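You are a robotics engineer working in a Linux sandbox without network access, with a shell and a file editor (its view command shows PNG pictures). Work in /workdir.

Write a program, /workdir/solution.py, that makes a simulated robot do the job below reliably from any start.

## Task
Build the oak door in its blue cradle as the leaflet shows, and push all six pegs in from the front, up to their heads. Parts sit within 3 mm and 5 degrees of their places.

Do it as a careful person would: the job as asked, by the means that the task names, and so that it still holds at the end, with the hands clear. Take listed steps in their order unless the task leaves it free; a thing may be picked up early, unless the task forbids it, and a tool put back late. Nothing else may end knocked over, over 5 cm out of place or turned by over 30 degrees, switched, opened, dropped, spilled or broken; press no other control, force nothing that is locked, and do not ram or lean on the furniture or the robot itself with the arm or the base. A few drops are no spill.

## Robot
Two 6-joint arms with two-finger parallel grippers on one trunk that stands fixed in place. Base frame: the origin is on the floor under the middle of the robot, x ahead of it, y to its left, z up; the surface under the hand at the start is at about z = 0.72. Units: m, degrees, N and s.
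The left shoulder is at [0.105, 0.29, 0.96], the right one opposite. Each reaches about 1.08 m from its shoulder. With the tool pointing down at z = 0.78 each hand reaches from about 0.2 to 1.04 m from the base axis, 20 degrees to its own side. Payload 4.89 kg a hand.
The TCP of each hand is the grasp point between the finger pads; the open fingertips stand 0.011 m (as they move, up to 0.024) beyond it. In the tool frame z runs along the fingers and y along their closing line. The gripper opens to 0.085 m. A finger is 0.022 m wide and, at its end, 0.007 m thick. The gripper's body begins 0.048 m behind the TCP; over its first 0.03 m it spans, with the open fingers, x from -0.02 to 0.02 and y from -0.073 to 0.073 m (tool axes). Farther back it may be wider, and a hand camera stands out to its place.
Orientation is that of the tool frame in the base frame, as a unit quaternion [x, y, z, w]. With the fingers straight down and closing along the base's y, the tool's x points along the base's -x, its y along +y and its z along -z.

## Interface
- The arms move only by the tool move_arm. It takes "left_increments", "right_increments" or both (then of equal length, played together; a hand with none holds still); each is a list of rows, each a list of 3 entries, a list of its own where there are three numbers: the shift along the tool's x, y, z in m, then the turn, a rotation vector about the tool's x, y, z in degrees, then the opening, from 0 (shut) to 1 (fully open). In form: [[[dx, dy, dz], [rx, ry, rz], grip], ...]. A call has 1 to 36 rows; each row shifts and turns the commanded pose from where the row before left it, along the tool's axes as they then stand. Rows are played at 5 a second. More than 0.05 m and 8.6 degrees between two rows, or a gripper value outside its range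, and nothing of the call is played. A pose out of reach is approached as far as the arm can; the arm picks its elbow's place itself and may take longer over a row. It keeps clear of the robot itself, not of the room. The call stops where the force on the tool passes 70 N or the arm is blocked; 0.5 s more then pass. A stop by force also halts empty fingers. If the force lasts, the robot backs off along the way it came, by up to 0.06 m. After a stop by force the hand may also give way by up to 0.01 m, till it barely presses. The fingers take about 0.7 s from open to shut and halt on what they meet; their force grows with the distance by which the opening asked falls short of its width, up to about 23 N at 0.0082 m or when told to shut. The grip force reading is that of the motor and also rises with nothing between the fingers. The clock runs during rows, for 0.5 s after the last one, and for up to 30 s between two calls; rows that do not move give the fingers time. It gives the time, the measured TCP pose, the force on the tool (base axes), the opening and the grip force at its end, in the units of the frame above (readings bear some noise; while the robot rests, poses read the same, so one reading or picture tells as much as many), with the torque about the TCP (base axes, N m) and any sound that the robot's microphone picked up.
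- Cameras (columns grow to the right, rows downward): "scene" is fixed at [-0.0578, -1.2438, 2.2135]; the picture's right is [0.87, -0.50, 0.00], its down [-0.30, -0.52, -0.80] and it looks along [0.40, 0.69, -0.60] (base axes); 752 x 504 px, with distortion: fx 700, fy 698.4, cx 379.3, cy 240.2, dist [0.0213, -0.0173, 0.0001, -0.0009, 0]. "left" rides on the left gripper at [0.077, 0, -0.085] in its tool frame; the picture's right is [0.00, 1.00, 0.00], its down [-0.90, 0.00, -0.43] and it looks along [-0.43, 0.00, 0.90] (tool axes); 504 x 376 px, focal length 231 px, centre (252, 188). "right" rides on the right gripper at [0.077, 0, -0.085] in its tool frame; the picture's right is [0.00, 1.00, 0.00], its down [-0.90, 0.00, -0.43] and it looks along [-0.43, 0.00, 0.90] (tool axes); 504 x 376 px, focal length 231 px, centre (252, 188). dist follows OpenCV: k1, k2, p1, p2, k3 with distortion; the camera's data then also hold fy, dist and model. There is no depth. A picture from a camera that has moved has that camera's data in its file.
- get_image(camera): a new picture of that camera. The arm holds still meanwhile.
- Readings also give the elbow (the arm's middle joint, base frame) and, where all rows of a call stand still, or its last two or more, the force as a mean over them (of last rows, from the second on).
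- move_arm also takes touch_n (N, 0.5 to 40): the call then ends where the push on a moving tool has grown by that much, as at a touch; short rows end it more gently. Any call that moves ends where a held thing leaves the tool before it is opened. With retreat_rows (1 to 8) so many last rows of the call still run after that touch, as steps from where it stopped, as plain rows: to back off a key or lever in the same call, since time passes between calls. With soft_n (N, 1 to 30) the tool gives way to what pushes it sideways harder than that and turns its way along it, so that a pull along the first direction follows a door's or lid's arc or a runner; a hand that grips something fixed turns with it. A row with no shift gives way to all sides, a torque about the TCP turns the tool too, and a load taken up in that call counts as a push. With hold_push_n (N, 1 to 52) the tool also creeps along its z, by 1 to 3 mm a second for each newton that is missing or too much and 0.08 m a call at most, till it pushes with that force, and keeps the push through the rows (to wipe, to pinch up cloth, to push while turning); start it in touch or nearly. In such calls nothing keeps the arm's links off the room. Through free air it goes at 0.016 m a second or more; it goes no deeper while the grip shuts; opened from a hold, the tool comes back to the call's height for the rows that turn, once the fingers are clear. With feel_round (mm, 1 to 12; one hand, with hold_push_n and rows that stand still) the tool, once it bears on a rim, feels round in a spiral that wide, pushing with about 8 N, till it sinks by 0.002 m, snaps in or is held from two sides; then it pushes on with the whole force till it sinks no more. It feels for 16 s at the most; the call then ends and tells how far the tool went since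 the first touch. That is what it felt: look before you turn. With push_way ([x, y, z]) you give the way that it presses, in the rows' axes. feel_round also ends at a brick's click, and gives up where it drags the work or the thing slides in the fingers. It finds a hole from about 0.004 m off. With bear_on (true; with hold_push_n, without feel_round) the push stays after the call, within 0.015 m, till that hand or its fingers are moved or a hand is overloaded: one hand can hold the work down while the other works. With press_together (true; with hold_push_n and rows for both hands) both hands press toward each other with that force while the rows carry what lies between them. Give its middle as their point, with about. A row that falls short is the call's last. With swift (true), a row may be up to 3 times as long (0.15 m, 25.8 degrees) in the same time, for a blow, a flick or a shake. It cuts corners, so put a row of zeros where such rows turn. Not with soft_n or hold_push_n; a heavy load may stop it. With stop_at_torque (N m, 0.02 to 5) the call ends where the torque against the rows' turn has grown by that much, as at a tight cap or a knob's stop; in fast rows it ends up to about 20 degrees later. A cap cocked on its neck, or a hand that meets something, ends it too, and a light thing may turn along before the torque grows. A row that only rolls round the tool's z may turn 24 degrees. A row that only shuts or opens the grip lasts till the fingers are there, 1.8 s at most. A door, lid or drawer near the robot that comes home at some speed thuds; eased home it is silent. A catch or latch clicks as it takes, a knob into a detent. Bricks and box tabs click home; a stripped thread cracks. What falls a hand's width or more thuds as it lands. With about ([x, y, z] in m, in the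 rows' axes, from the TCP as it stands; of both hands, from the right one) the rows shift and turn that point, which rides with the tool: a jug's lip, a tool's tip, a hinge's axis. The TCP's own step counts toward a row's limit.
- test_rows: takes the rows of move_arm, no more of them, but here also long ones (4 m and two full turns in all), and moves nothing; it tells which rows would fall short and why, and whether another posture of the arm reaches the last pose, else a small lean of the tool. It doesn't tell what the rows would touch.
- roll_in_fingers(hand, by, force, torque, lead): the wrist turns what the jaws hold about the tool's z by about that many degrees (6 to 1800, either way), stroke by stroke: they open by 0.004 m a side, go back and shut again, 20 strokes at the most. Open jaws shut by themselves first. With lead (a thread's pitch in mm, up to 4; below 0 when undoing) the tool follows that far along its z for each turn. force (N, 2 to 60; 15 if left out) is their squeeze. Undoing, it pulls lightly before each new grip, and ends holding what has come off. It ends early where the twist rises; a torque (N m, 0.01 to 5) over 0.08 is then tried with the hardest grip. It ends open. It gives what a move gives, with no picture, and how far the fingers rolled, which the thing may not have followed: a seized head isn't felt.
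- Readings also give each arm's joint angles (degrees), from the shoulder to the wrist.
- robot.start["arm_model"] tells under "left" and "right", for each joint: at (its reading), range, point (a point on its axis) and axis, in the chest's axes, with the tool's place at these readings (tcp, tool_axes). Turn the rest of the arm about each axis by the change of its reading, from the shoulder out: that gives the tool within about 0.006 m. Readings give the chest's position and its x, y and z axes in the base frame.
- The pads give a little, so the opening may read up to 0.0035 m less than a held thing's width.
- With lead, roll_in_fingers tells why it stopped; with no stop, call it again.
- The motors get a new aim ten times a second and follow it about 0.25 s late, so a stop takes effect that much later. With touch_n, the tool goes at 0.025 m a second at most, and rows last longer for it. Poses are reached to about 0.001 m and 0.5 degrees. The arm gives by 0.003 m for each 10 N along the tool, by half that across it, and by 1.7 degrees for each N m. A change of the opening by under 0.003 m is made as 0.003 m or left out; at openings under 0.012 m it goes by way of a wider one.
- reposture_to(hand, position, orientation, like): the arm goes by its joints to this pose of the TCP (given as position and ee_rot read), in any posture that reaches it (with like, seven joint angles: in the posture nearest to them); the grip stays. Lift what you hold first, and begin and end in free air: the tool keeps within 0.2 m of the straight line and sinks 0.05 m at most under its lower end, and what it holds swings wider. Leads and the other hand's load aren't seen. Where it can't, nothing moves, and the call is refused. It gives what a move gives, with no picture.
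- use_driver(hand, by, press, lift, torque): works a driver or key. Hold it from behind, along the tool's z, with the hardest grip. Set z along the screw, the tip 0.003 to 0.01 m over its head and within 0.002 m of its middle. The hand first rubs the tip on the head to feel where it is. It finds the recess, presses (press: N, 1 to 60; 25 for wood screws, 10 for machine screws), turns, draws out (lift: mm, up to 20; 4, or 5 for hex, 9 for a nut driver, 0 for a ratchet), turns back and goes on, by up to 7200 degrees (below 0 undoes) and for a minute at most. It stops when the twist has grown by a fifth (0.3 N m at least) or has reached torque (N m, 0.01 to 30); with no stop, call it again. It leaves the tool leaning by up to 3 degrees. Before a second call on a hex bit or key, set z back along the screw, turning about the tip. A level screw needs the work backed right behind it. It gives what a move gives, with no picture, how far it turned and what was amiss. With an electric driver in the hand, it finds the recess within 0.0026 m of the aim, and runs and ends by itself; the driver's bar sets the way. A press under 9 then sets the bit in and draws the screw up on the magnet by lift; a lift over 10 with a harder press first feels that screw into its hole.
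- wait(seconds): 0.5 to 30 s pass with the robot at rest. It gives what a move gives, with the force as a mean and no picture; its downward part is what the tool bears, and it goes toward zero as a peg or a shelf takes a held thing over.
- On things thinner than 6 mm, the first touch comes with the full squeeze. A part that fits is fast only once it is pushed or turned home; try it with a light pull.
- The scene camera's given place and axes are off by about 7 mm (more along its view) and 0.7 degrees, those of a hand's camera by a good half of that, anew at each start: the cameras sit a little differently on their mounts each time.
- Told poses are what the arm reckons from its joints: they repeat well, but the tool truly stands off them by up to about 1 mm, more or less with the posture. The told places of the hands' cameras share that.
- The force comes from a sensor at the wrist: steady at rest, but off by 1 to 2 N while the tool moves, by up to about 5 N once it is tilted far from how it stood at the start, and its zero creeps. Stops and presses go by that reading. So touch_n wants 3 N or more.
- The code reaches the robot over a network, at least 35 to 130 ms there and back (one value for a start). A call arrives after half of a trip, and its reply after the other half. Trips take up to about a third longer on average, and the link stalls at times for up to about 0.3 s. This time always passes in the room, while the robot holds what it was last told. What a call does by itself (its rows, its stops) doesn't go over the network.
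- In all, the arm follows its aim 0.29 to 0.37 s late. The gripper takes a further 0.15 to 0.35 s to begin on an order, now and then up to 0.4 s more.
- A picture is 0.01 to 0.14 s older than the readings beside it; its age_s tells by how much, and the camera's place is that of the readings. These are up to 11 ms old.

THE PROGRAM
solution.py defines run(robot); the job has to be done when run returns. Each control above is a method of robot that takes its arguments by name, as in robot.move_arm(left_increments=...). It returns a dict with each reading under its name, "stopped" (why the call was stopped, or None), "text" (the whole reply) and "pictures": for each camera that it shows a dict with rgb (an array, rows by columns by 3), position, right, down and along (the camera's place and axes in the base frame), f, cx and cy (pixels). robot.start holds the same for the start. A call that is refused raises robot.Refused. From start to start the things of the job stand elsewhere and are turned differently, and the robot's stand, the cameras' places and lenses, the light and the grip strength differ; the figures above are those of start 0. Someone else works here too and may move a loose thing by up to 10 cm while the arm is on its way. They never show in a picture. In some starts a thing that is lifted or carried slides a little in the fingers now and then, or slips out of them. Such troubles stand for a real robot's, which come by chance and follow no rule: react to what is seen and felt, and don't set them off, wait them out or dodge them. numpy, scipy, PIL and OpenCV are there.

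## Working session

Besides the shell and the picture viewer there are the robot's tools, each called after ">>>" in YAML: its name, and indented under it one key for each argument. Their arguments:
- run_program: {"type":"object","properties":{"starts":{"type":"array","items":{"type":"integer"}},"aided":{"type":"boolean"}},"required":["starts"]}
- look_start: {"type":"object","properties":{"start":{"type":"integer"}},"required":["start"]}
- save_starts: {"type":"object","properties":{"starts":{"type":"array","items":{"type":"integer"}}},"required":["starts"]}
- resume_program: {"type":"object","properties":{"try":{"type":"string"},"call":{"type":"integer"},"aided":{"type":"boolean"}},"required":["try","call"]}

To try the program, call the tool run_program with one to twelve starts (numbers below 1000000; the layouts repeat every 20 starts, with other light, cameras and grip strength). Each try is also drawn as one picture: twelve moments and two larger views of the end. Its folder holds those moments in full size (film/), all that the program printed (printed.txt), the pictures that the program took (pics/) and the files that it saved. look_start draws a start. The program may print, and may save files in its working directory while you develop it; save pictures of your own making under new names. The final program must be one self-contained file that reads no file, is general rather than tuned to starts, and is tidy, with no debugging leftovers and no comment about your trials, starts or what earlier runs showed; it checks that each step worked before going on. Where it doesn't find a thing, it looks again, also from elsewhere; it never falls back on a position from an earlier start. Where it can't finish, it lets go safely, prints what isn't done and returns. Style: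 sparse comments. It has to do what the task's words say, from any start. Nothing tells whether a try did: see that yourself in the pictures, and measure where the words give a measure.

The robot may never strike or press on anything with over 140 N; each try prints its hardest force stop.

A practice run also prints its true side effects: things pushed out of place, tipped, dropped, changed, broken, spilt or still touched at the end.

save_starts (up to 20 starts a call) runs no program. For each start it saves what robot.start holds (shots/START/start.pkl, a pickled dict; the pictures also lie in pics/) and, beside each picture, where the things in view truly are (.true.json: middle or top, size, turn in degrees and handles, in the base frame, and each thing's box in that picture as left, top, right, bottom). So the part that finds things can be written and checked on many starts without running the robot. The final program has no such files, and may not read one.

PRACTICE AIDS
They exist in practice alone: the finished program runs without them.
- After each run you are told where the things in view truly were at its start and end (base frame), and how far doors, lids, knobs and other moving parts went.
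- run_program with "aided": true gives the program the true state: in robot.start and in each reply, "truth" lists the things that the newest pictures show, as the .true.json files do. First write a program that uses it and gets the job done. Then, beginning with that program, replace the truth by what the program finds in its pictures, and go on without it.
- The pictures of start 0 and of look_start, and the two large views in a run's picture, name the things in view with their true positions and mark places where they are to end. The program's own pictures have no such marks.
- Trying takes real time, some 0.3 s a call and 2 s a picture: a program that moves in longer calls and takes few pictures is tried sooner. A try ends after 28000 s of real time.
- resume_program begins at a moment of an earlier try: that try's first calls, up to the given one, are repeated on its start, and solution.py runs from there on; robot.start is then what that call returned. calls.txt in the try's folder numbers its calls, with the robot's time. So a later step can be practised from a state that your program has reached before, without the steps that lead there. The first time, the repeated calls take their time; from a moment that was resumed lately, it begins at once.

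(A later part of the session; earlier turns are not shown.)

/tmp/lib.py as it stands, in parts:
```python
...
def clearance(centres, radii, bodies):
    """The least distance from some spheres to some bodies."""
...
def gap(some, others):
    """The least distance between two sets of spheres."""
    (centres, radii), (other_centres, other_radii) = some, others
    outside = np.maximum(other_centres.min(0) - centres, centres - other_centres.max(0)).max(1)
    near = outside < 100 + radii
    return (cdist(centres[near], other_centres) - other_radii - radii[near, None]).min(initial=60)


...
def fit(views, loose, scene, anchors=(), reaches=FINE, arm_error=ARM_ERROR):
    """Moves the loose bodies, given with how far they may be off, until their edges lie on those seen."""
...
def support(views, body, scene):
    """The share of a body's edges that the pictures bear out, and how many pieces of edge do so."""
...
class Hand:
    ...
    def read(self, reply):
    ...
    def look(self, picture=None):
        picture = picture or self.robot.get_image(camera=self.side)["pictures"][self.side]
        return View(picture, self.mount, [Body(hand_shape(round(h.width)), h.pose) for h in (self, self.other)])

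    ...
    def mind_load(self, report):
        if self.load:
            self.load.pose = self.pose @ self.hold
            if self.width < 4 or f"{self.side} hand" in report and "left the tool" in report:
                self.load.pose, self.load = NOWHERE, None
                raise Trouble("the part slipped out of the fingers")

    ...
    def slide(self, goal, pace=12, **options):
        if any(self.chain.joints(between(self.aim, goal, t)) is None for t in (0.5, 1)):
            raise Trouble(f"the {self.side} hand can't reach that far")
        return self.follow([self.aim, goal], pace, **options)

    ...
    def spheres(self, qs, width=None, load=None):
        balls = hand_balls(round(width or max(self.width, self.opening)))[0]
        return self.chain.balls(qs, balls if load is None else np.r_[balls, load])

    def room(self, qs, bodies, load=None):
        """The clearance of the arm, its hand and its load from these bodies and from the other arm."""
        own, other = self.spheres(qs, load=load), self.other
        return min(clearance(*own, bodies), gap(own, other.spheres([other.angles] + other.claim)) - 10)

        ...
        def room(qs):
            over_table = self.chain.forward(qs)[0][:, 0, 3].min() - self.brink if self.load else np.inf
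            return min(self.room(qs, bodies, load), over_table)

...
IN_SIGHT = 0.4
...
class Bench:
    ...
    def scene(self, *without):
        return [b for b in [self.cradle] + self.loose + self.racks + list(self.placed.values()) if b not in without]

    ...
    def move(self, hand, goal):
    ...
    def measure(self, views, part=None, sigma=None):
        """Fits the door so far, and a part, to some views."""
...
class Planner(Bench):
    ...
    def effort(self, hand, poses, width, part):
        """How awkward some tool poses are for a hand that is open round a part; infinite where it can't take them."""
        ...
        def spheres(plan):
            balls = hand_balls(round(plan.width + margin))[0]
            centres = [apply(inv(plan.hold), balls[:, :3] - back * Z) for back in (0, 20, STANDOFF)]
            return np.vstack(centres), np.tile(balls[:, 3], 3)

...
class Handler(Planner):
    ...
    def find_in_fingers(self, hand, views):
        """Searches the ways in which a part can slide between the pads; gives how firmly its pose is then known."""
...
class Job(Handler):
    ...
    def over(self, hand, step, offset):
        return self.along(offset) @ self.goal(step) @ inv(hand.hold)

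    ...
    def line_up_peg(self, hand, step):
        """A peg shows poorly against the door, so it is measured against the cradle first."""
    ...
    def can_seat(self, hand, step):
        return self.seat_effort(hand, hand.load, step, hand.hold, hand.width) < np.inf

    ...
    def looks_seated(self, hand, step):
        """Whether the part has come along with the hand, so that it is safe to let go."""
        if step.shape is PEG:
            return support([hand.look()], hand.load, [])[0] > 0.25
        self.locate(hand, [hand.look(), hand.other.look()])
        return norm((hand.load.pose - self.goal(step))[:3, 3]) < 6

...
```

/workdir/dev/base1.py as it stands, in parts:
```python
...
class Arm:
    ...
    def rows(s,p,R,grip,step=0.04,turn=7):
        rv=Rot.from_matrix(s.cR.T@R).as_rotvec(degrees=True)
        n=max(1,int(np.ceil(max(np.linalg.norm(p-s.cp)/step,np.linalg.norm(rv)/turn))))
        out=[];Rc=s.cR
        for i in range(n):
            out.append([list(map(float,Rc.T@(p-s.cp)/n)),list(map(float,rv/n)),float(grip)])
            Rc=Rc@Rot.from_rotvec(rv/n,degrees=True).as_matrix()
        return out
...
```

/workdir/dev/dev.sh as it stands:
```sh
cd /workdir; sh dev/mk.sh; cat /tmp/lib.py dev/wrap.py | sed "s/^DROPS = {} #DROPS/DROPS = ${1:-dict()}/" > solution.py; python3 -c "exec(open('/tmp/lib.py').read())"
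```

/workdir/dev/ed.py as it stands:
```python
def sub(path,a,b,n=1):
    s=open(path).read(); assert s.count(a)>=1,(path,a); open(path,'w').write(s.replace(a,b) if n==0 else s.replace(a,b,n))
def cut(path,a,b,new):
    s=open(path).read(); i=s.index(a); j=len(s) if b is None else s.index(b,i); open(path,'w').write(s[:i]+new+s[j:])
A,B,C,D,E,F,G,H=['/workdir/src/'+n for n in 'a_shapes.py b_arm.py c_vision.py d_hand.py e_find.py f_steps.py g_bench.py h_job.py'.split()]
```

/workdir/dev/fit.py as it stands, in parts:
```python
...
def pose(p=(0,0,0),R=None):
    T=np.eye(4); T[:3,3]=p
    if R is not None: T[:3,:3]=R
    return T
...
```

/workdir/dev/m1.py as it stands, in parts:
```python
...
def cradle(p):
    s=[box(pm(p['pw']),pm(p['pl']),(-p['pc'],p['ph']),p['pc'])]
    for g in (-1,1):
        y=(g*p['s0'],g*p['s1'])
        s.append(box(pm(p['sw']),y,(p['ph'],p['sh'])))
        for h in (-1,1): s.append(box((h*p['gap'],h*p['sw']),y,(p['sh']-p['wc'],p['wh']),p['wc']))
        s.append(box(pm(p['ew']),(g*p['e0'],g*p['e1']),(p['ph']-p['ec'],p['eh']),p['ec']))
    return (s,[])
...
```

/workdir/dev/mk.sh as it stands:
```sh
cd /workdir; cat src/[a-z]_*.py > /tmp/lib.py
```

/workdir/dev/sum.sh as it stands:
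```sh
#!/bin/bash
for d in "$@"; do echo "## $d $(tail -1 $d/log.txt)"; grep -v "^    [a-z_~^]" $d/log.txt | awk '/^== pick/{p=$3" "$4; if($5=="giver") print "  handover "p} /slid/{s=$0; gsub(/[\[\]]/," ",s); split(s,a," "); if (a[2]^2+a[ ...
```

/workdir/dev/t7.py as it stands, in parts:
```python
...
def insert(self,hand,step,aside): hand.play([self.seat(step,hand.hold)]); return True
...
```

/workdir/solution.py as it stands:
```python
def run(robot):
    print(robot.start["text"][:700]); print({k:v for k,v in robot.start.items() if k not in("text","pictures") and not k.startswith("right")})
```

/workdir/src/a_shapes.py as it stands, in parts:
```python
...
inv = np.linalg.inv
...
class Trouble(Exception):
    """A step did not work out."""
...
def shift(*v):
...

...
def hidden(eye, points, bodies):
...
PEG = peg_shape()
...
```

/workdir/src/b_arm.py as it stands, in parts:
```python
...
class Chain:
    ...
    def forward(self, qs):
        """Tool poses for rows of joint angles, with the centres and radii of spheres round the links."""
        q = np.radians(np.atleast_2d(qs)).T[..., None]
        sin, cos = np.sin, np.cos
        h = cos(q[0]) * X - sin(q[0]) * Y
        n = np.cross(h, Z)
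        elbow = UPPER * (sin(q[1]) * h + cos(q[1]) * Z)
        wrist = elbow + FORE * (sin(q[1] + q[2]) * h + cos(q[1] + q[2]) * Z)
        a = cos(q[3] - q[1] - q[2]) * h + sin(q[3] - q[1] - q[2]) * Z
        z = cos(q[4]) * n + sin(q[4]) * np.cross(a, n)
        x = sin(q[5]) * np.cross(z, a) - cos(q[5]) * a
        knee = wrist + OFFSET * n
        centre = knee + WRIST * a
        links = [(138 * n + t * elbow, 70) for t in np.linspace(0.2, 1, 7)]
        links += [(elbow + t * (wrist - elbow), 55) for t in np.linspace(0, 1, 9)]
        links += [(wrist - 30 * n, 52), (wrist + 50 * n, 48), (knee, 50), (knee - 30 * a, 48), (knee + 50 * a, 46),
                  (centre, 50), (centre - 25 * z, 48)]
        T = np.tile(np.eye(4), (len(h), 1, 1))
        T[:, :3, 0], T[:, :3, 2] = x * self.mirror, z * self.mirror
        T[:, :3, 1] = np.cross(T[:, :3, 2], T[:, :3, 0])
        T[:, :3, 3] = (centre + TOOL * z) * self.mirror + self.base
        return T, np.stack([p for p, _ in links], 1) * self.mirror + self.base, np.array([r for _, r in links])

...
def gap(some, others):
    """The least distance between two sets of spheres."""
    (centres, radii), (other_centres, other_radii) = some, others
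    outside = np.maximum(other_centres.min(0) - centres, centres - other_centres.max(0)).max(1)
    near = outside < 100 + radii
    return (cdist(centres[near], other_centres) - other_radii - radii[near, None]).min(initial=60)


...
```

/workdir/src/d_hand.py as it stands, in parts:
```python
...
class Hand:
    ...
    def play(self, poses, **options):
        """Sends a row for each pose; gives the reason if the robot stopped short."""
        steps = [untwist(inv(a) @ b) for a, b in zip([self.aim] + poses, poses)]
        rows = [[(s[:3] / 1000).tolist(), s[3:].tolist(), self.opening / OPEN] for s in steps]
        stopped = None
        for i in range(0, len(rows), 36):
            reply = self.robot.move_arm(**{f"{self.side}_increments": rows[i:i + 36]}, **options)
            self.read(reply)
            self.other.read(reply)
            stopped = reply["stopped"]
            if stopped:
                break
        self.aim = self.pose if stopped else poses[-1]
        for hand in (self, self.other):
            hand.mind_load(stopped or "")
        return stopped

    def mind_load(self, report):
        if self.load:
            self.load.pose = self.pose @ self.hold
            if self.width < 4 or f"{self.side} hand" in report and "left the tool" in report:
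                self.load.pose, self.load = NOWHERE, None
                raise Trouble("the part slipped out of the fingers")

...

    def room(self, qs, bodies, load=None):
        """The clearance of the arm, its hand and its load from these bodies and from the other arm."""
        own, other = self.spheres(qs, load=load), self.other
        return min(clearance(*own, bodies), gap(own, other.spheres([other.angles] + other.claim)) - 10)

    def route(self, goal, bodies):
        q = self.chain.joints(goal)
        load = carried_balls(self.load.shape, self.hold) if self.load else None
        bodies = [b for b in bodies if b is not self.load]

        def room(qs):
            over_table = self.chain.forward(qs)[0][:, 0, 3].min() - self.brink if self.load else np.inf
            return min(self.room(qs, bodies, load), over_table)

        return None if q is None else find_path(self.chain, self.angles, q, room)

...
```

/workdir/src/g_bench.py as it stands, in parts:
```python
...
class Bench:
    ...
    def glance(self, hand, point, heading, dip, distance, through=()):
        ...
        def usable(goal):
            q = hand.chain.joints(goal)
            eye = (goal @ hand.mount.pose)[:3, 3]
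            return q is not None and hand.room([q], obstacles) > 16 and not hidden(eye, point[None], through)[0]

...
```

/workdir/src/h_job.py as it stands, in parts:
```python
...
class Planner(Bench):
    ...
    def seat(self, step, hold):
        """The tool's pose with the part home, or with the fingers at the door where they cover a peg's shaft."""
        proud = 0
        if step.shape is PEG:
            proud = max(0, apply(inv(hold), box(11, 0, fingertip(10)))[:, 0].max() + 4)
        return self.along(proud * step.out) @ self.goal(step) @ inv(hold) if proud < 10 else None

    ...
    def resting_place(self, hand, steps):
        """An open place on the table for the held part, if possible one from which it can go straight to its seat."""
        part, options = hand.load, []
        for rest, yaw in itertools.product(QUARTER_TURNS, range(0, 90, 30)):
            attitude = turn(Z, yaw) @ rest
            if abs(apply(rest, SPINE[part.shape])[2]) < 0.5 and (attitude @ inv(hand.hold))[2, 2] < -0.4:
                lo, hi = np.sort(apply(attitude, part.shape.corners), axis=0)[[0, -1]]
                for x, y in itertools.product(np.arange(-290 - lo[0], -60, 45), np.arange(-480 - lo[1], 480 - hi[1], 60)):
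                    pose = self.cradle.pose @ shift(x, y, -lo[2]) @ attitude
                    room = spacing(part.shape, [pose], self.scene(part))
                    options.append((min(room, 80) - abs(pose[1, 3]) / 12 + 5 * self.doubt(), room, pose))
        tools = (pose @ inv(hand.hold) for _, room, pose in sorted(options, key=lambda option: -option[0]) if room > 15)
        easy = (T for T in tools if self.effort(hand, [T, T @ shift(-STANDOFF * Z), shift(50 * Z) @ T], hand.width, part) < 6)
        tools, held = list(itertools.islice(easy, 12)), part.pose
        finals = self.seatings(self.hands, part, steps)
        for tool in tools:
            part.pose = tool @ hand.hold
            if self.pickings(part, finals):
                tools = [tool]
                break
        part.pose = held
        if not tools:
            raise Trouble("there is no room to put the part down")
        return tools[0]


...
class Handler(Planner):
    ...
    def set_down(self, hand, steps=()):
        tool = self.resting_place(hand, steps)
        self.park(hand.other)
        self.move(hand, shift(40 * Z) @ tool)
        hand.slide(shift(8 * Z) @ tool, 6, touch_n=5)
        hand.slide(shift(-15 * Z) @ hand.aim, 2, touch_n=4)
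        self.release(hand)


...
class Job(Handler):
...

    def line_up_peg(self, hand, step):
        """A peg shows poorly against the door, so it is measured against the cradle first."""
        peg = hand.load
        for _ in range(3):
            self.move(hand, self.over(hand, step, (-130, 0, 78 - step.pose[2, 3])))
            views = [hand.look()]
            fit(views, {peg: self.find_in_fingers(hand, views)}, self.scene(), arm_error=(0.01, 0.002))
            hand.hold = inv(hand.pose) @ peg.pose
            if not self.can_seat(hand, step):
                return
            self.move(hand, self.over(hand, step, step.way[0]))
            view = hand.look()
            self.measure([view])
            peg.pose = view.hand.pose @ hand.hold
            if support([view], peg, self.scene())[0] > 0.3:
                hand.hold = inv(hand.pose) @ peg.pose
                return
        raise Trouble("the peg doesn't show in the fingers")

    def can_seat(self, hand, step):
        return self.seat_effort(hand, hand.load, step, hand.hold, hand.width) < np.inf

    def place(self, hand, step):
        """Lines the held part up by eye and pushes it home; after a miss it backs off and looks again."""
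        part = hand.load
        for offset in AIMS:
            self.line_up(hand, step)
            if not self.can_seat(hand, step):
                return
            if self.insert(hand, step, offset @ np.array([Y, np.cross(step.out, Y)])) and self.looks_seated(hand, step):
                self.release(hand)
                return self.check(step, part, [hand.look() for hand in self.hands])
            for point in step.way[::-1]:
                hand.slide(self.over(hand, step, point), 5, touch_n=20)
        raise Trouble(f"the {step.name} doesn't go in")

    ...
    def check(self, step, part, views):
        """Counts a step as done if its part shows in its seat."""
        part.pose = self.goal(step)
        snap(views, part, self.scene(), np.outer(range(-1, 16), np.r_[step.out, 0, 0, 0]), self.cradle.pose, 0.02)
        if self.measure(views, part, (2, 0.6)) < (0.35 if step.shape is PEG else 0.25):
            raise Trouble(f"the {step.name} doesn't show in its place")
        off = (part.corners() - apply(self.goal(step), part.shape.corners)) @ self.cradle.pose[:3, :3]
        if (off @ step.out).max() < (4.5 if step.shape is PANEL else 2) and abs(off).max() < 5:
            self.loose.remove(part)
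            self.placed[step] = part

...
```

```bash
cd /workdir && export OMP_NUM_THREADS=1 OPENBLAS_NUM_THREADS=1 && python3 - <<'EOF'
exec(open('dev/ed.py').read())
cut(D,"        stopped = None\n        for i in range(0","    def mind_load",'''        for i in range(0, len(rows), 36):
            reply = self.robot.move_arm(**{f"{self.side}_increments": rows[i:i + 36]}, **options)
            self.read(reply)
            self.other.read(reply)
            stopped, barred = reply["stopped"], any("out of reach" in key for key in reply)
            if stopped or barred:
                break
        self.aim = self.pose if stopped or barred else poses[-1]
        for hand in (self, self.other):
            hand.mind_load(stopped or "")
        if barred and not stopped:
            raise Trouble(f"the {self.side} arm fell short")
        return stopped

''')
cut(D,"    def room(self","    def route",'''    def room(self, qs, bodies, load=None, berth=10):
        """The clearance of the arm, its hand and its load from these bodies and from the other arm."""
        own, other = self.spheres(qs, load=load), self.other
        return min(clearance(*own, bodies), gap(own, other.spheres([other.angles] + other.claim)) - berth)

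''')
sub(B,"(138 * n + t * elbow, 70)","(138 * n + t * elbow, 90)")
sub(B,"(wrist - elbow), 55)","(wrist - elbow), 60)")
sub(B,".min(initial=60)",".min(initial=100)")
sub(B,"near = outside < 100 + radii","near = outside < 150 + radii")
sub(G,"            return q is not None and hand.room([q], obstacles) > 16 and not hidden(eye, point[None], through)[0]",
"""            clear = q is not None and hand.room([q], obstacles, berth=20 + 5 * self.setbacks) > 16
            return clear and not hidden(eye, point[None], through)[0]""")
cut(H,"    def line_up_peg","    def can_seat",'''    def line_up_peg(self, hand, step):
        """A peg shows poorly against the door, so it is measured against the bare table first."""
        peg = hand.load
        across = sorted(range(-160, 161, 40), key=lambda y: abs(y - step.pose[1, 3]))
        tools = [self.cradle.pose @ shift(-180, y, 25) @ inv(hand.hold) for y in across]
        self.move(hand, next((T for T in tools if self.effort(hand, [T], hand.width, peg) < 5), tools[0]))
        views = [hand.look()]
        fit(views, {peg: self.find_in_fingers(hand, views)}, self.scene(), arm_error=(0.01, 0.002))
        hand.hold = inv(hand.pose) @ peg.pose
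        if self.can_seat(hand, step):
            self.move(hand, self.over(hand, step, step.way[0]))
            view = hand.look()
            self.measure([view])
            hand.hold = inv(hand.pose) @ view.hand.pose @ hand.hold

''')
sub(H,"""            if self.insert(hand, step, offset @ np.array([Y, np.cross(step.out, Y)])) and self.looks_seated(hand, step):
""","""            home = self.insert(hand, step, offset @ np.array([Y, np.cross(step.out, Y)]))
            if home and (step.shape is PEG or self.looks_seated(hand, step)):
""")
sub(H,"""        if step.shape is PEG:
            return support([hand.look()], hand.load, [])[0] > 0.25
""","")
sub(H,"(0.35 if step.shape is PEG else 0.25)","(IN_SIGHT if step.shape is PEG else 0.25)")
sub(H,"pose = self.cradle.pose @ shift(x, y, -lo[2]) @ attitude","pose = self.cradle.pose @ shift(x, y, 6 - lo[2]) @ attitude")
sub(H,"part.pose = tool @ hand.hold\n","part.pose = shift(-6 * Z) @ tool @ hand.hold\n")
sub(H,"hand.slide(shift(8 * Z) @ tool, 6, touch_n=5)","hand.slide(tool, 6, touch_n=5)")
EOF
sh dev/mk.sh; (timeout 500 python3 dev/t7.py 0 1 2 3 > /tmp/o1 2>&1 & timeout 500 python3 dev/t7.py 4 5 6 13 > /tmp/o2 2>&1; wait); cat /tmp/o1 /tmp/o2
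```

```text
0 l0.0 | l0.0 | l2.2 | l0.0 | l2.1 | l6.6 | l1.1 | l2.4 | l2.4 | l2.4 | l2.4 | l2.6 | l2.7 | 22.2
1 l0.0 | l0.0 | l2.9 | l0.0 | l4.7 | r4.4 | l1.0 | l2.9 | r2.8 | r2.4 | l3.3 | r2.8 | r2.4 | 16.8
2 l0.0 | l0.0 | l2.4 | l0.0 | l0.1 | l2.5 | l0.0 | l2.4 | l2.4 | l2.5 | l2.6 | l2.7 | l2.8 | 18.3
3 l0.0 | l0.0 | l3.6 | l0.0 | l3.7 | r0.6 >l4.3 | l1.8 | l2.4 | l2.5 | l2.6 | l2.8 | l2.9 | l3.0 | 20.5
4 r0.3 | l0.0 | r6.7 | l2.0 | r6.3 | r3.0 | r2.1 | r2.5 | r2.4 | r2.4 | r2.5 | r2.4 | r2.4 | 18.3
5 l0.0 | l0.0 | l1.1 | l0.0 | l0.0 | l0.0 | l0.0 | l2.6 | l2.4 | l2.4 | l2.4 | l2.4 | l2.5 | 23.1
6 l1.2 | l0.0 | l3.3 | l0.0 | l1.6 | l6.6 | l0.0 | l2.5 | l2.7 | r2.6 | l2.9 | l3.1 | r2.6 | 18.1
13 l2.1 | l0.0 | l4.4 | l0.0 | l7.2 | r0.5 >l6.8 | l2.1 | l2.7 | l2.8 | r2.4 | l3.1 | l3.2 | r2.4 | 19.3
```

```bash
cd /workdir && sh dev/dev.sh '{"lower stile":.3,"left rail":.4,"right rail":.4,"centre rail":.4,"left panel":.3,"right panel":.4,"upper stile":.5,"lower centre peg":.4,"upper left peg":.4}'; grep -n "^DROPS" solution.py
```

```text
1744:DROPS = {"lower stile":.3,"left rail":.4,"right rail":.4,"centre rail":.4,"left panel":.3,"right panel":.4,"upper stile":.5,"lower centre peg":.4,"upper left peg":.4}
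```

>>> run_program:
  starts: [26,27,30,23,24,25,21,33]

```text
start 26: the program ran to its end; ended at 1191 s after 523 calls; force stops 1, the hardest at 96 N; side effects: door rail was dropped, not set down; door panel was dropped, not set down; picture: runs/017_start26/film.png
truly, at the start (base frame, m): grooved door stile middle [0.774, 0.196, 0.742], turned -93.0 degrees; grooved door stile middle [0.605, 0.212, 0.742], turned -95.0 degrees; end door rail middle [0.66, 0.49, 0.823], turned -90.0 degrees; centre door rail middle [0.86, 0.49, 0.823], turned -90.0 degrees; end door rail middle [0.76, 0.49, 0.823], turned -90.0 degrees; raised door panel middle [0.79, -0.12, 0.798], turned -90.0 degrees; raised door panel middle [0.87, -0.12, 0.798], turned -90.0 degrees; square headed peg middle [0.691, -0.035, 0.753], turned -90.0 degrees; square headed peg middle [0.691, -0.073, 0.753], turned -90.0 degrees; square headed peg middle [0.691, -0.111, 0.753], turned -90.0 degrees; square headed peg middle [0.691, -0.149, 0.753], turned -90.0 degrees; square headed peg middle [0.691, -0.187, 0.753], turned -90.0 degrees; square headed peg middle [0.691, -0.225, 0.753], turned -90.0 degrees
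truly, at the end (base frame, m): grooved door stile middle [0.84, 0.2, 0.792], turned -90.0 degrees; grooved door stile middle [0.604, 0.211, 0.742], turned -95.0 degrees; end door rail middle [0.938, 0.113, 0.742], turned -32.0 degrees; centre door rail middle [0.84, 0.2, 0.88], turned -90.0 degrees; end door rail middle [0.84, 0.043, 0.88], turned 90.0 degrees; raised door panel middle [0.676, 0.344, 0.754], turned -154.0 degrees; raised door panel middle [0.87, -0.12, 0.798], turned -90.0 degrees; square headed peg middle [0.691, -0.035, 0.753], turned -90.0 degrees; square headed peg middle [0.691, -0.073, 0.753], turned -90.0 degrees; square headed peg middle [0.691, -0.111, 0.753], turned -90.0 degrees; square headed peg middle [0.691, -0.149, 0.753], turned -90.0 degrees; square headed peg middle [0.691, -0.187, 0.753], turned -90.0 degrees; square headed peg middle [0.691, -0.225, 0.753], turned -90.0 degrees
Stopped: the left hand was stopped: stopped in row 10 (left hand): the force on the tool passed its limit at 96 N (the readings are from after the stop); the commanded pose is now the measured one
Not done: left rail, left panel, right panel, upper stile, lower left peg, lower centre peg, lower right peg, upper left peg, upper centre peg, upper right peg

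start 27: the program ran to its end; ended at 898 s after 414 calls; force stops 0; side effects: none; picture: runs/017_start27/film.png
truly, at the start (base frame, m): grooved door stile middle [0.78, 0.378, 0.742], turned -96.0 degrees; grooved door stile middle [0.705, 0.324, 0.742], turned -93.0 degrees; end door rail middle [0.71, 0.64, 0.823], turned -90.0 degrees; centre door rail middle [0.91, 0.64, 0.823], turned -90.0 degrees; end door rail middle [0.81, 0.64, 0.823], turned -90.0 degrees; raised door panel middle [0.84, 0.03, 0.798], turned -90.0 degrees; raised door panel middle [0.92, 0.03, 0.798], turned -90.0 degrees; square headed peg middle [0.741, 0.115, 0.753], turned -90.0 degrees; square headed peg middle [0.741, 0.077, 0.753], turned -90.0 degrees; square headed peg middle [0.741, 0.039, 0.753], turned -90.0 degrees; square headed peg middle [0.741, 0.001, 0.753], turned -90.0 degrees; square headed peg middle [0.741, -0.037, 0.753], turned -90.0 degrees; square headed peg middle [0.741, -0.075, 0.753], turned -90.0 degrees
truly, at the end (base frame, m): grooved door stile middle [0.89, 0.35, 0.792], turned -90.0 degrees; grooved door stile middle [0.89, 0.35, 0.967], turned -90.0 degrees; end door rail middle [0.89, 0.508, 0.88], turned -90.0 degrees; centre door rail middle [0.89, 0.35, 0.88], turned -90.0 degrees; end door rail middle [0.89, 0.193, 0.88], turned 90.0 degrees; raised door panel middle [0.89, 0.429, 0.879], turned 90.0 degrees; raised door panel middle [0.89, 0.27, 0.879], turned -90.0 degrees; square headed peg middle [0.882, 0.508, 0.798], turned -90.0 degrees; square headed peg middle [0.882, 0.35, 0.798], turned -89.0 degrees; square headed peg middle [0.882, 0.193, 0.798], turned -90.0 degrees; square headed peg middle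 [0.881, 0.508, 0.962], turned -91.0 degrees; square headed peg middle [0.882, 0.35, 0.962], turned -91.0 degrees; square headed peg middle [0.882, 0.193, 0.962], turned -92.0 degrees
The door is built and all six pegs are in.

start 30: the program ran to its end; ended at 970 s after 446 calls; force stops 0; side effects: none; picture: runs/017_start30/film.png
truly, at the start (base frame, m): grooved door stile middle [0.738, 0.177, 0.742], turned -78.0 degrees; grooved door stile middle [0.62, 0.151, 0.742], turned -92.0 degrees; end door rail middle [0.66, 0.49, 0.823], turned -90.0 degrees; centre door rail middle [0.86, 0.49, 0.823], turned -90.0 degrees; end door rail middle [0.76, 0.49, 0.823], turned -90.0 degrees; raised door panel middle [0.79, -0.12, 0.798], turned -90.0 degrees; raised door panel middle [0.87, -0.12, 0.798], turned -90.0 degrees; square headed peg middle [0.691, -0.035, 0.753], turned -90.0 degrees; square headed peg middle [0.691, -0.073, 0.753], turned -90.0 degrees; square headed peg middle [0.691, -0.111, 0.753], turned -90.0 degrees; square headed peg middle [0.691, -0.149, 0.753], turned -90.0 degrees; square headed peg middle [0.691, -0.187, 0.753], turned -90.0 degrees; square headed peg middle [0.691, -0.225, 0.753], turned -90.0 degrees
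truly, at the end (base frame, m): grooved door stile middle [0.84, 0.2, 0.792], turned -90.0 degrees; grooved door stile middle [0.84, 0.2, 0.967], turned -90.0 degrees; end door rail middle [0.84, 0.042, 0.88], turned 90.0 degrees; centre door rail middle [0.84, 0.2, 0.88], turned -90.0 degrees; end door rail middle [0.84, 0.357, 0.88], turned -90.0 degrees; raised door panel middle [0.84, 0.278, 0.879], turned -90.0 degrees; raised door panel middle [0.84, 0.12, 0.879], turned -90.0 degrees; square headed peg middle [0.832, 0.358, 0.798], turned -90.0 degrees; square headed peg middle [0.832, 0.2, 0.798], turned -90.0 degrees; square headed peg middle [0.832, 0.043, 0.798], turned -90.0 degrees; square headed peg middle [0.831, 0.358, 0.962], turned -92.0 degrees; square headed peg middle [0.832, 0.2, 0.962], turned -87.0 degrees; square headed peg middle [0.832, 0.043, 0.962], turned -91.0 degrees
The door is built and all six pegs are in.

start 23: the program ran to its end; ended at 1103 s after 454 calls; force stops 0; side effects: door rail is still touched; picture: runs/017_start23/film.png
truly, at the start (base frame, m): grooved door stile middle [0.799, 0.225, 0.742], turned -98.0 degrees; grooved door stile middle [0.707, 0.282, 0.742], turned -89.0 degrees; end door rail middle [0.71, 0.54, 0.823], turned -90.0 degrees; centre door rail middle [0.91, 0.54, 0.823], turned -90.0 degrees; end door rail middle [0.81, 0.54, 0.823], turned -90.0 degrees; raised door panel middle [0.84, -0.07, 0.798], turned -90.0 degrees; raised door panel middle [0.92, -0.07, 0.798], turned -90.0 degrees; square headed peg middle [0.741, 0.015, 0.753], turned -90.0 degrees; square headed peg middle [0.741, -0.023, 0.753], turned -90.0 degrees; square headed peg middle [0.741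, -0.061, 0.753], turned -90.0 degrees; square headed peg middle [0.741, -0.099, 0.753], turned -90.0 degrees; square headed peg middle [0.741, -0.137, 0.753], turned -90.0 degrees; square headed peg middle [0.741, -0.175, 0.753], turned -90.0 degrees
truly, at the end (base frame, m): grooved door stile middle [0.89, 0.25, 0.792], turned -90.0 degrees; grooved door stile middle [0.707, 0.282, 0.742], turned -89.0 degrees; end door rail middle [0.89, 0.407, 0.88], turned -90.0 degrees; centre door rail middle [0.91, 0.54, 0.823], turned -90.0 degrees; end door rail middle [0.882, 0.093, 0.945], turned 90.0 degrees; raised door panel middle [0.84, -0.07, 0.798], turned -90.0 degrees; raised door panel middle [0.92, -0.07, 0.798], turned -90.0 degrees; square headed peg middle [0.741, 0.015, 0.753], turned -90.0 degrees; square headed peg middle [0.741, -0.023, 0.753], turned -90.0 degrees; square headed peg middle [0.741, -0.061, 0.753], turned -90.0 degrees; square headed peg middle [0.741, -0.099, 0.753], turned -90.0 degrees; square headed peg middle [0.741, -0.137, 0.753], turned -90.0 degrees; square headed peg middle [0.741, -0.175, 0.753], turned -90.0 degrees; door leaflet middle [1.064, 0.075, 0.853], turned -96.0 degrees
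Stopped: there is no room to put the part down
Not done: right rail, centre rail, left panel, right panel, upper stile, lower left peg, lower centre peg, lower right peg, upper left peg, upper centre peg, upper right peg

start 24: the program ran to its end; ended at 744 s after 407 calls; force stops 0; side effects: none; picture: runs/017_start24/film.png
truly, at the start (base frame, m): grooved door stile middle [0.767, -0.119, 0.742], turned -91.0 degrees; grooved door stile middle [0.677, -0.142, 0.742], turned -85.0 degrees; end door rail middle [0.71, 0.14, 0.823], turned -90.0 degrees; centre door rail middle [0.91, 0.14, 0.823], turned -90.0 degrees; end door rail middle [0.81, 0.14, 0.823], turned -90.0 degrees; raised door panel middle [0.84, -0.47, 0.798], turned -90.0 degrees; raised door panel middle [0.92, -0.47, 0.798], turned -90.0 degrees; square headed peg middle [0.741, -0.385, 0.753], turned -90.0 degrees; square headed peg middle [0.741, -0.423, 0.753], turned -90.0 degrees; square headed peg middle [0.741, -0.461, 0.753], turned -90.0 degrees; square headed peg middle [0.741, -0.499, 0.753], turned -90.0 degrees; square headed peg middle [0.741, -0.537, 0.753], turned -90.0 degrees; square headed peg middle [0.741, -0.575, 0.753], turned -90.0 degrees
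truly, at the end (base frame, m): grooved door stile middle [0.89, -0.15, 0.792], turned 90.0 degrees; grooved door stile middle [0.677, -0.142, 0.742], turned -85.0 degrees; end door rail middle [0.89, 0.007, 0.88], turned -90.0 degrees; centre door rail middle [0.89, -0.15, 0.88], turned -90.0 degrees; end door rail middle [0.89, -0.307, 0.88], turned 90.0 degrees; raised door panel middle [0.783, -0.096, 0.731], turned -86.0 degrees; raised door panel middle [0.89, -0.072, 0.879], turned -90.0 degrees; square headed peg middle [0.741, -0.385, 0.753], turned -90.0 degrees; square headed peg middle [0.741, -0.423, 0.753], turned -90.0 degrees; square headed peg middle [0.741, -0.461, 0.753], turned -90.0 degrees; square headed peg middle [0.741, -0.499, 0.753], turned -90.0 degrees; square headed peg middle [0.741, -0.537, 0.753], turned -90.0 degrees; square headed peg middle [0.741, -0.575, 0.753], turned -90.0 degrees
Stopped: no hand can take a part for the right panel
Not done: right panel, upper stile, lower left peg, lower centre peg, lower right peg, upper left peg, upper centre peg, upper right peg

start 25: the program ran to its end; ended at 794 s after 405 calls; force stops 0; side effects: none; picture: runs/017_start25/film.png
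truly, at the start (base frame, m): grooved door stile middle [0.617, 0.467, 0.742], turned -91.0 degrees; grooved door stile middle [0.525, 0.415, 0.742], turned -75.0 degrees; end door rail middle [0.56, 0.69, 0.823], turned -90.0 degrees; centre door rail middle [0.76, 0.69, 0.823], turned -90.0 degrees; end door rail middle [0.66, 0.69, 0.823], turned -90.0 degrees; raised door panel middle [0.69, 0.08, 0.798], turned -90.0 degrees; raised door panel middle [0.77, 0.08, 0.798], turned -90.0 degrees; square headed peg middle [0.591, 0.165, 0.753], turned -90.0 degrees; square headed peg middle [0.591, 0.127, 0.753], turned -90.0 degrees; square headed peg middle [0.591, 0.089, 0.753], turned -90.0 degrees; square headed peg middle [0.591, 0.051, 0.753], turned -90.0 degrees; square headed peg middle [0.591, 0.013, 0.753], turned -90.0 degrees; square headed peg middle [0.591, -0.025, 0.753], turned -90.0 degrees
truly, at the end (base frame, m): 
Stopped: no hand can take a part for the centre rail
Not done: centre rail, left panel, right panel, upper stile, lower left peg, lower centre peg, lower right peg, upper left peg, upper centre peg, upper right peg

start 21: the program ran to its end; ended at 2311 s after 1004 calls; force stops 0; side effects: none; picture: runs/017_start21/film.png
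truly, at the start (base frame, m): grooved door stile middle [0.738, 0.156, 0.742], turned -104.0 degrees; grooved door stile middle [0.619, 0.093, 0.742], turned -101.0 degrees; end door rail middle [0.66, 0.39, 0.823], turned -90.0 degrees; centre door rail middle [0.86, 0.39, 0.823], turned -90.0 degrees; end door rail middle [0.76, 0.39, 0.823], turned -90.0 degrees; raised door panel middle [0.79, -0.22, 0.798], turned -90.0 degrees; raised door panel middle [0.87, -0.22, 0.798], turned -90.0 degrees; square headed peg middle [0.691, -0.135, 0.753], turned -90.0 degrees; square headed peg middle [0.691, -0.173, 0.753], turned -90.0 degrees; square headed peg middle [0.691, -0.211, 0.753], turned -90.0 degrees; square headed peg middle [0.691, -0.249, 0.753], turned -90.0 degrees; square headed peg middle [0.691, -0.287, 0.753], turned -90.0 degrees; square headed peg middle [0.691, -0.325, 0.753], turned -90.0 degrees
truly, at the end (base frame, m): grooved door stile middle [0.84, 0.1, 0.792], turned -90.0 degrees; grooved door stile middle [0.619, 0.093, 0.742], turned -100.0 degrees; end door rail middle [0.84, 0.258, 0.88], turned -90.0 degrees; centre door rail middle [0.84, 0.1, 0.88], turned -89.0 degrees; end door rail middle [0.84, -0.058, 0.88], turned -89.0 degrees; raised door panel middle [0.84, 0.18, 0.879], turned -90.0 degrees; raised door panel middle [0.725, 0.036, 0.731], turned 100.0 degrees; square headed peg middle [0.691, -0.135, 0.753], turned -90.0 degrees; square headed peg middle [0.691, -0.173, 0.753], turned -90.0 degrees; square headed peg middle [0.691, -0.211, 0.753], turned -90.0 degrees; square headed peg middle [0.691, -0.249, 0.753], turned -90.0 degrees; square headed peg middle [0.691, -0.287, 0.753], turned -90.0 degrees;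 square headed peg middle [0.691, -0.325, 0.753], turned -90.0 degrees
Stopped: no hand can take a part for the right panel
Not done: right panel, upper stile, lower left peg, lower centre peg, lower right peg, upper left peg, upper centre peg, upper right peg

start 33: the program ran to its end; ended at 907 s after 468 calls; force stops 0; side effects: none; picture: runs/017_start33/film.png
truly, at the start (base frame, m): grooved door stile middle [0.802, 0.097, 0.742], turned -88.0 degrees; grooved door stile middle [0.658, 0.15, 0.742], turned -113.0 degrees; end door rail middle [0.71, 0.44, 0.823], turned -90.0 degrees; centre door rail middle [0.91, 0.44, 0.823], turned -90.0 degrees; end door rail middle [0.81, 0.44, 0.823], turned -90.0 degrees; raised door panel middle [0.84, -0.17, 0.798], turned -90.0 degrees; raised door panel middle [0.92, -0.17, 0.798], turned -90.0 degrees; square headed peg middle [0.741, -0.085, 0.753], turned -90.0 degrees; square headed peg middle [0.741, -0.123, 0.753], turned -90.0 degrees; square headed peg middle [0.741, -0.161, 0.753], turned -90.0 degrees; square headed peg middle [0.741, -0.199, 0.753], turned -90.0 degrees; square headed peg middle [0.741, -0.237, 0.753], turned -90.0 degrees; square headed peg middle [0.741, -0.275, 0.753], turned -90.0 degrees
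truly, at the end (base frame, m): grooved door stile middle [0.89, 0.15, 0.792], turned 90.0 degrees; grooved door stile middle [0.658, 0.15, 0.742], turned -113.0 degrees; end door rail middle [0.89, 0.308, 0.88], turned -89.0 degrees; centre door rail middle [0.89, 0.15, 0.88], turned -89.0 degrees; end door rail middle [0.89, -0.007, 0.88], turned 91.0 degrees; raised door panel middle [0.763, 0.034, 0.731], turned -103.0 degrees; raised door panel middle [0.89, 0.229, 0.879], turned 90.0 degrees; square headed peg middle [0.741, -0.085, 0.753], turned -90.0 degrees; square headed peg middle [0.741, -0.123, 0.753], turned -90.0 degrees; square headed peg middle [0.741, -0.161, 0.753], turned -90.0 degrees; square headed peg middle [0.741, -0.199, 0.753], turned -90.0 degrees; square headed peg middle [0.741, -0.237, 0.753], turned -90.0 degrees; square headed peg middle [0.741, -0.275, 0.753], turned -90.0 degrees
Stopped: no hand can take a part for the right panel
Not done: right panel, upper stile, lower left peg, lower centre peg, lower right peg, upper left peg, upper centre peg, upper right peg
```

```bash
cd /workdir && sh dev/sum.sh runs/017_start{26,27,30,23,24} | cut -c1-125 | uniq | grep -v "set_down real"
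```

```text
## runs/017_start26 done real 779s
 [end left] INSERT left rail MISS goal [ -0.3 157.6 159.9] part [ -1.3 160.5 171. ]
 [end left] slid [-4. -6. 1.2] views 2
 [end left] INSERT left rail MISS goal [ 0.5 157.4 160.1] part [ 1.5 161.1 166.6]
 [end left] slid [-6. -6. 3.5] views 2
 [end left] slid [ -8. -10. 3.5] views 2
 [end left] looks_seated -> False
 [end left] INSERT left rail MISS goal [ 0.2 157.4 160.1] part [ 4.7 160.9 172.3]
 [end left] slid [-4. -4. 3.5] views 2
 [end left] INSERT left rail MISS goal [ 0.1 157.5 160. ] part [ -1.9 163.8 163.9]
 [end left] slid [-6. -6. 1.2] views 2
 [end left] INSERT left rail MISS goal [ 0.2 157. 160. ] part [ 0. 159.9 168.5]
 [end left] !! TROUBLE the left rail doesn't go in
 [end left] slid [-6. -4. 3.5] views 2
 [end left] INSERT left rail MISS goal [ -0. 156.8 159.9] part [ -0.7 162.3 168.8]
 [end left] slid [-6. -4. 3.5] views 2
 [end left] looks_seated -> False
 [end left] INSERT right rail MISS goal [ -0. -157.6 160. ] part [ -1.8 -156.2 202.1]
 [end left] slid [-2. -6. 1.2] views 2
 [end left] INSERT right rail MISS goal [ 0.2 -157.5 160. ] part [ 3.7 -155.4 203.3]
 [end left] slid [-2. -4. 4.7] views 2
 [end left] INSERT right rail MISS goal [ 0.2 -157.5 160.1] part [ 2.8 -156.7 201.7]
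 [end left] slid [-2. -6. 2.3] views 2
 [end left] INSERT right rail MISS goal [ 0.1 -157.5 160. ] part [ 1.8 -162.6 178.1]
 [panel left] DROP left panel from [-34. 78. 306.]
 [panel left] #361 t801 l n3 at [-34.2 80.8 347. ] err [-0.6 -0.4 -0.6] 0.2° F [-0.1 1.2 0.8] w22.9 heard: thud
 [panel left] HUNT end False tour 2 [ 0. 161. 159.] up [-0.08 0.02 -1. ] sup 0.10 agree -0.47
 [panel left] HUNT end True tour 2 [ 4. -156. 161.] up [-0. 0. 1.] sup 0.66 agree 0.48
 [panel left] HUNT panel True tour 2 [-174. 136. 34.] up [-0.94 -0.3 -0.18] sup 0.55 agree 0.77
 [panel left] HUNT end True tour 3 [165. 85. 11.] up [1. 0.02 0. ] sup 0.56 agree 0.49
 [end left] #457 lost at [-79. -65. 211.]  of 16 
 [end left] HUNT end True tour 7 [ 95. -56. 49.] up [ 0.87 -0. -0.49] sup 0.68 agree 0.28
 [end left] HUNT end True tour 7 [ 3. -157. 161.] up [-0. 0. 1.] sup 0.69 agree 0.42
 [end left] !! TROUBLE the left hand has no free way
 [end left] #519 t1178 l n42 at [ 38. -107.3 115.6] err [315.3 212.8 53.4] 136.9° F [ 9.8 -2.7 -1.9] w44.7 stopped in row 10 
 [end left] !! TROUBLE the left hand was stopped: 
 [end left] #520 lost at [ -18. -159. 166.]  of 19 
 [end left] !! TROUBLE the left hand was stopped: 
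 placed 4
## runs/017_start27 done real 594s
 [panel left] slid [-2. 4. 1.2] views 2
 [stile left] DROP upper stile from [-174. -12. 353.]
 [stile left] #177 t428 l n10 at [-204.7 -11. 456.7] err [-0.6 0.3 -0. ] 0.2° F [-0.8 -0.8 0.5] w29.7 heard: thud, thud
 [stile left] HUNT stile True tour 2 [-223. 179. 12.] up [ 1. -0. -0.01] sup 0.72 agree 0.90
 [stile left] !! TROUBLE the part isn't where it was
 handover stile right
 handover stile left
 [stile left] slid [-2. 6. 0.] views 2
 placed 13
## runs/017_start30 done real 625s
 [end left] DROP left rail from [-14. 159. 214.]
 [end left] #61 t146 l n5 at [ -3.9 158.4 266. ] err [ 0.2 0.6 -0.2] 0.3° F [-0.7 1.2 -2.1] w52.5 heard: thud
 [end left] HUNT end True tour 2 [-147. 161. 12.] up [1. 0. 0.] sup 0.70 agree 0.91
 handover end right
 [stile left] DROP upper stile from [-163. -98. 155.]
 [stile left] HUNT stile True tour 4 [-219. -94. 12.] up [1. 0. 0.] sup 0.76 agree 0.82
 handover stile left
 placed 13
## runs/017_start23 done real 797s
 [stile left] DROP lower stile from [-17. -6. 145.]
 [stile left] HUNT stile True tour 2 [ 20. -17. 85.] up [-0.67 -0.04 0.74] sup 0.63 agree 0.94
 [stile right] !! TROUBLE the part isn't where it was
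 handover stile left
 [stile left] slid [ 4. -2. 1.3] views 2
 [end left] DROP right rail from [ -2. -158. 213.]
 [end left] slid [-4. -4. 1.2] views 2
 [end left] INSERT right rail MISS goal [ 0.2 -157.7 160. ] part [ -1.4 -159.1 211.1]
 [end left] slid [-2. -6. 1.2] views 2
 [end left] INSERT right rail MISS goal [ -0.2 -157.5 159.9] part [ 0.8 -159.4 214.6]
 [end left] INSERT right rail MISS goal [ -0.5 -157.7 159.8] part [ 0.4 -158.2 211.4]
 [end left] INSERT right rail MISS goal [ -0.2 -157.7 159.9] part [ -0.4 -158.4 207.2]
 [end left] INSERT right rail MISS goal [ -0.5 -157.8 159.8] part [ -3.2 -156.3 205.4]
 [end left] INSERT right rail MISS goal [ -0.5 -157.6 159.8] part [ -1. -158. 205.]
 [end left] !! TROUBLE the right rail doesn't go in
 [end left] INSERT right rail MISS goal [ -0.6 -157.7 159.8] part [ -1.1 -159.1 203.5]
 [end left] INSERT right rail MISS goal [ -0.5 -157.5 159.9] part [ -0.6 -158.9 204. ]
 [end left] slid [ 2. 8. -1.2] views 2
 [end left] INSERT right rail MISS goal [ -0.5 -157.7 159.8] part [ -1. -157.4 193.1]
 [end left] INSERT right rail MISS goal [ -0.3 -157.5 159.9] part [ 2.6 -158.7 191.1]
 [end left] INSERT right rail MISS goal [ -0.5 -157.7 159.8] part [ -0.7 -155.9 191.6]
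 [end left] INSERT right rail MISS goal [ -0.6 -157.4 159.9] part [ 1.9 -158.4 191.5]
 [end left] !! TROUBLE the right rail doesn't go in
 [end left] slid [-2. -6. 1.2] views 2
 [end left] INSERT right rail MISS goal [ -0.4 -157.5 159.9] part [ -1.1 -158.6 198. ]
 [end left] INSERT right rail MISS goal [ -0. -157.8 159.8] part [ 0.1 -158.9 194.7]
 [end left] INSERT right rail MISS goal [ -0.5 -157.8 159.8] part [ -1.1 -157.4 194.6]
 [end left] INSERT right rail MISS goal [ 0.2 -157.7 159.9] part [ 1. -158.4 192.8]
 [end left] INSERT right rail MISS goal [ -0.6 -157.6 159.8] part [ -2.6 -156.6 191.7]
 [end left] INSERT right rail MISS goal [ -0.5 -157.5 159.9] part [ -1.4 -158.5 191.5]
 [end left] !! TROUBLE the right rail doesn't go in
 [end left] !! TROUBLE there is no room to put the part down
 [end left] !! TROUBLE there is no room to put the part down
 [end left] !! TROUBLE the left hand has no free way
 placed 2
## runs/017_start24 done real 458s
 [centre left] slid [ 4. 2. -1.2] views 2
 [panel right] DROP left panel from [-33. 79. 305.]
 [panel right] #133 t291 r n3 at [-32.6 71.3 355.7] err [-0.6 -0.1 -1.7] 0.5° F [ 0.2 -0.6 0. ] w22.7 heard: thud
 [panel right] HUNT panel True tour 2 [-106. 55. 12.] up [ 1. -0. -0.06] sup 0.57 agree 1.18
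 [panel right] !! TROUBLE no hand can take a part for the right panel
 placed 5
```

```bash
cd /workdir && sh dev/sum.sh runs/017_start{25,21,33} | cut -c1-125 | uniq | grep -v "set_down real" | awk '!seen[$0]++'
```

```text
## runs/017_start25 done real 520s
 [end left] DROP left rail from [-36. 184. 223.]
 [end left] #53 t134 l n6 at [ -3.8 156.9 266.3] err [-0.1 -0.5 0.3] 0.3° F [-1. 1. 0.2] w53.2 heard: thud
 [end left] HUNT end True tour 2 [-142. 180. 11.] up [1. 0. 0.] sup 0.74 agree 1.01
 [centre left] DROP right rail from [ 24. 144. 387.]
 [centre left] #119 t276 l n9 at [ 25.1 100.3 383.5] err [ 0.7 -0.3 0.7] 0.5° F [-0.6 1.5 0.5] w53.2 heard: thud
 [centre left] HUNT centre True tour 4 [127. 239. 12.] up [ 1. -0.01 -0. ] sup 0.72 agree 0.54
 handover end right
 [centre left] DROP centre rail from [ 62. 80. 189.]
 [centre left] #197 t445 l n8 at [ 49.8 75.2 236.5] err [ 1.2 -1.3 -0.6] 0.4° F [0.1 0.3 0.1] w52.8 heard: thud
 [centre left] HUNT centre True tour 6 [87. 24. 13.] up [ 1. 0.02 -0.03] sup 0.65 agree 0.35
 [centre left] !! TROUBLE no hand can take a part for the centre rail
 placed 3
## runs/017_start21 done real 1390s
 [end left] DROP left rail from [-92. 150. 222.]
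 [end left] #56 t135 l n8 at [-72. 113.2 292. ] err [-0.5 -0.2 0. ] 0.4° F [-1. -0.6 -1. ] w53.2 heard: thud
 [end left] HUNT end True tour 2 [-148. 144. 42.] up [0.91 0.04 0.41] sup 0.71 agree 0.77
 [end left] INSERT right rail MISS goal [ -0.6 -157.6 160. ] part [ 0.9 -157.5 214.7]
 [end left] INSERT right rail MISS goal [ -0.6 -157.5 160.1] part [ -0.8 -159.1 213.9]
 [end left] #161 lost at [ -76. -113. 239.]  of 36 
 [end left] HUNT end True tour 4 [-109. -152. 24.] up [-0. -1. -0.03] sup 0.62 agree 0.96
 handover end left
 [panel right] INSERT right panel MISS goal [ -0.7 -78.6 159.6] part [ -1.4 -79.8 285.7]
 [panel right] slid [ 0. -2. 8.3] views 2
 handover panel left
 [panel left] slid [ 2. -4. -0.] views 2
 [panel left] INSERT right panel MISS goal [ -0.3 -79.5 159.5] part [ 2.1 -76.1 256.4]
 [panel left] slid [ 0. -4. 11.9] views 2
 handover panel right
 [panel right] INSERT right panel MISS goal [ 0.1 -79.4 159.6] part [ 1. -78. 279.]
 [panel right] slid [-2. -2. 10.7] views 2
 [panel left] INSERT right panel MISS goal [ -0.1 -79.3 159.6] part [ 0.3 -77. 258.4]
 [panel left] slid [ 0. -4. -11.9] views 2
 [panel right] INSERT right panel MISS goal [ 0. -79.2 159.5] part [ -0.3 -80.5 286.6]
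 [panel right] slid [ 0. -2. 7.1] views 2
 [panel left] INSERT right panel MISS goal [ -0.1 -78.9 159.5] part [ 3. -73.2 256.7]
 [panel left] slid [ -0. -4. -11.9] views 2
 [panel right] slid [-2. -4. -1.2] views 2
 [panel right] INSERT right panel MISS goal [ 0.1 -79.5 159.6] part [ 0.3 -77.8 289.1]
 [panel left] INSERT right panel MISS goal [ -0.1 -79.2 159.5] part [ -1. -80.7 178.3]
 [panel left] INSERT right panel MISS goal [ -0.6 -78.5 159.6] part [ -1.7 -76.9 255.4]
 [panel left] slid [ 0. -6. -11.9] views 2
 [panel right] INSERT right panel MISS goal [ 0.1 -79.6 159.6] part [ -1.2 -79.4 287.1]
 [panel right] slid [-0. -2. 7.1] views 2
 [panel left] INSERT right panel MISS goal [ -0.2 -78.9 159.6] part [ 0.1 -72.7 255.6]
 [panel right] INSERT right panel MISS goal [ -0. -79.2 159.6] part [ 1.7 -76.8 283.6]
 [panel left] INSERT right panel MISS goal [ -0.1 -79.4 159.5] part [ 1. -74. 256.7]
 [panel left] slid [-0. -4. 11.9] views 2
 [panel right] slid [-4. -2. 1.2] views 2
 [panel right] INSERT right panel MISS goal [ 0. -79.4 159.6] part [ -1.1 -77.3 292.9]
 [panel left] #784 lost at [-33. -77. 360.]  of 11 thud
 [panel left] HUNT panel True tour 6 [-115. -64. 11.] up [ 1. -0.02 -0.07] sup 0.61 agree 1.31
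 [panel left] !! TROUBLE no hand can take a part for the right panel
 placed 5
## runs/017_start33 done real 573s
 [stile left] DROP lower stile from [-42. -30. 152.]
 [stile left] HUNT stile True tour 2 [-118. -25. 23.] up [-0. -0. 1.] sup 0.79 agree 0.75
 [panel left] DROP left panel from [ -44. -169. 279.]
 [panel left] #174 t385 l n11 at [-27.8 -56.6 341.2] err [ 0.9 -0.8 -0.2] 0.3° F [ 1.2 -0.4 0.8] w22.8 heard: thud
 [panel left] HUNT panel False tour 4 [ -27. -142. 51.] up [-0.52 0.85 0.09] sup 0.33 agree 0.34
 [panel left] HUNT panel False tour 5 [ -31. -139. 55.] up [-0.54 0.84 0.12] sup 0.29 agree 0.34
 [panel left] HUNT panel True tour 6 [-127. -117. 11.] up [ 1. 0.09 -0.01] sup 0.56 agree 0.52
```

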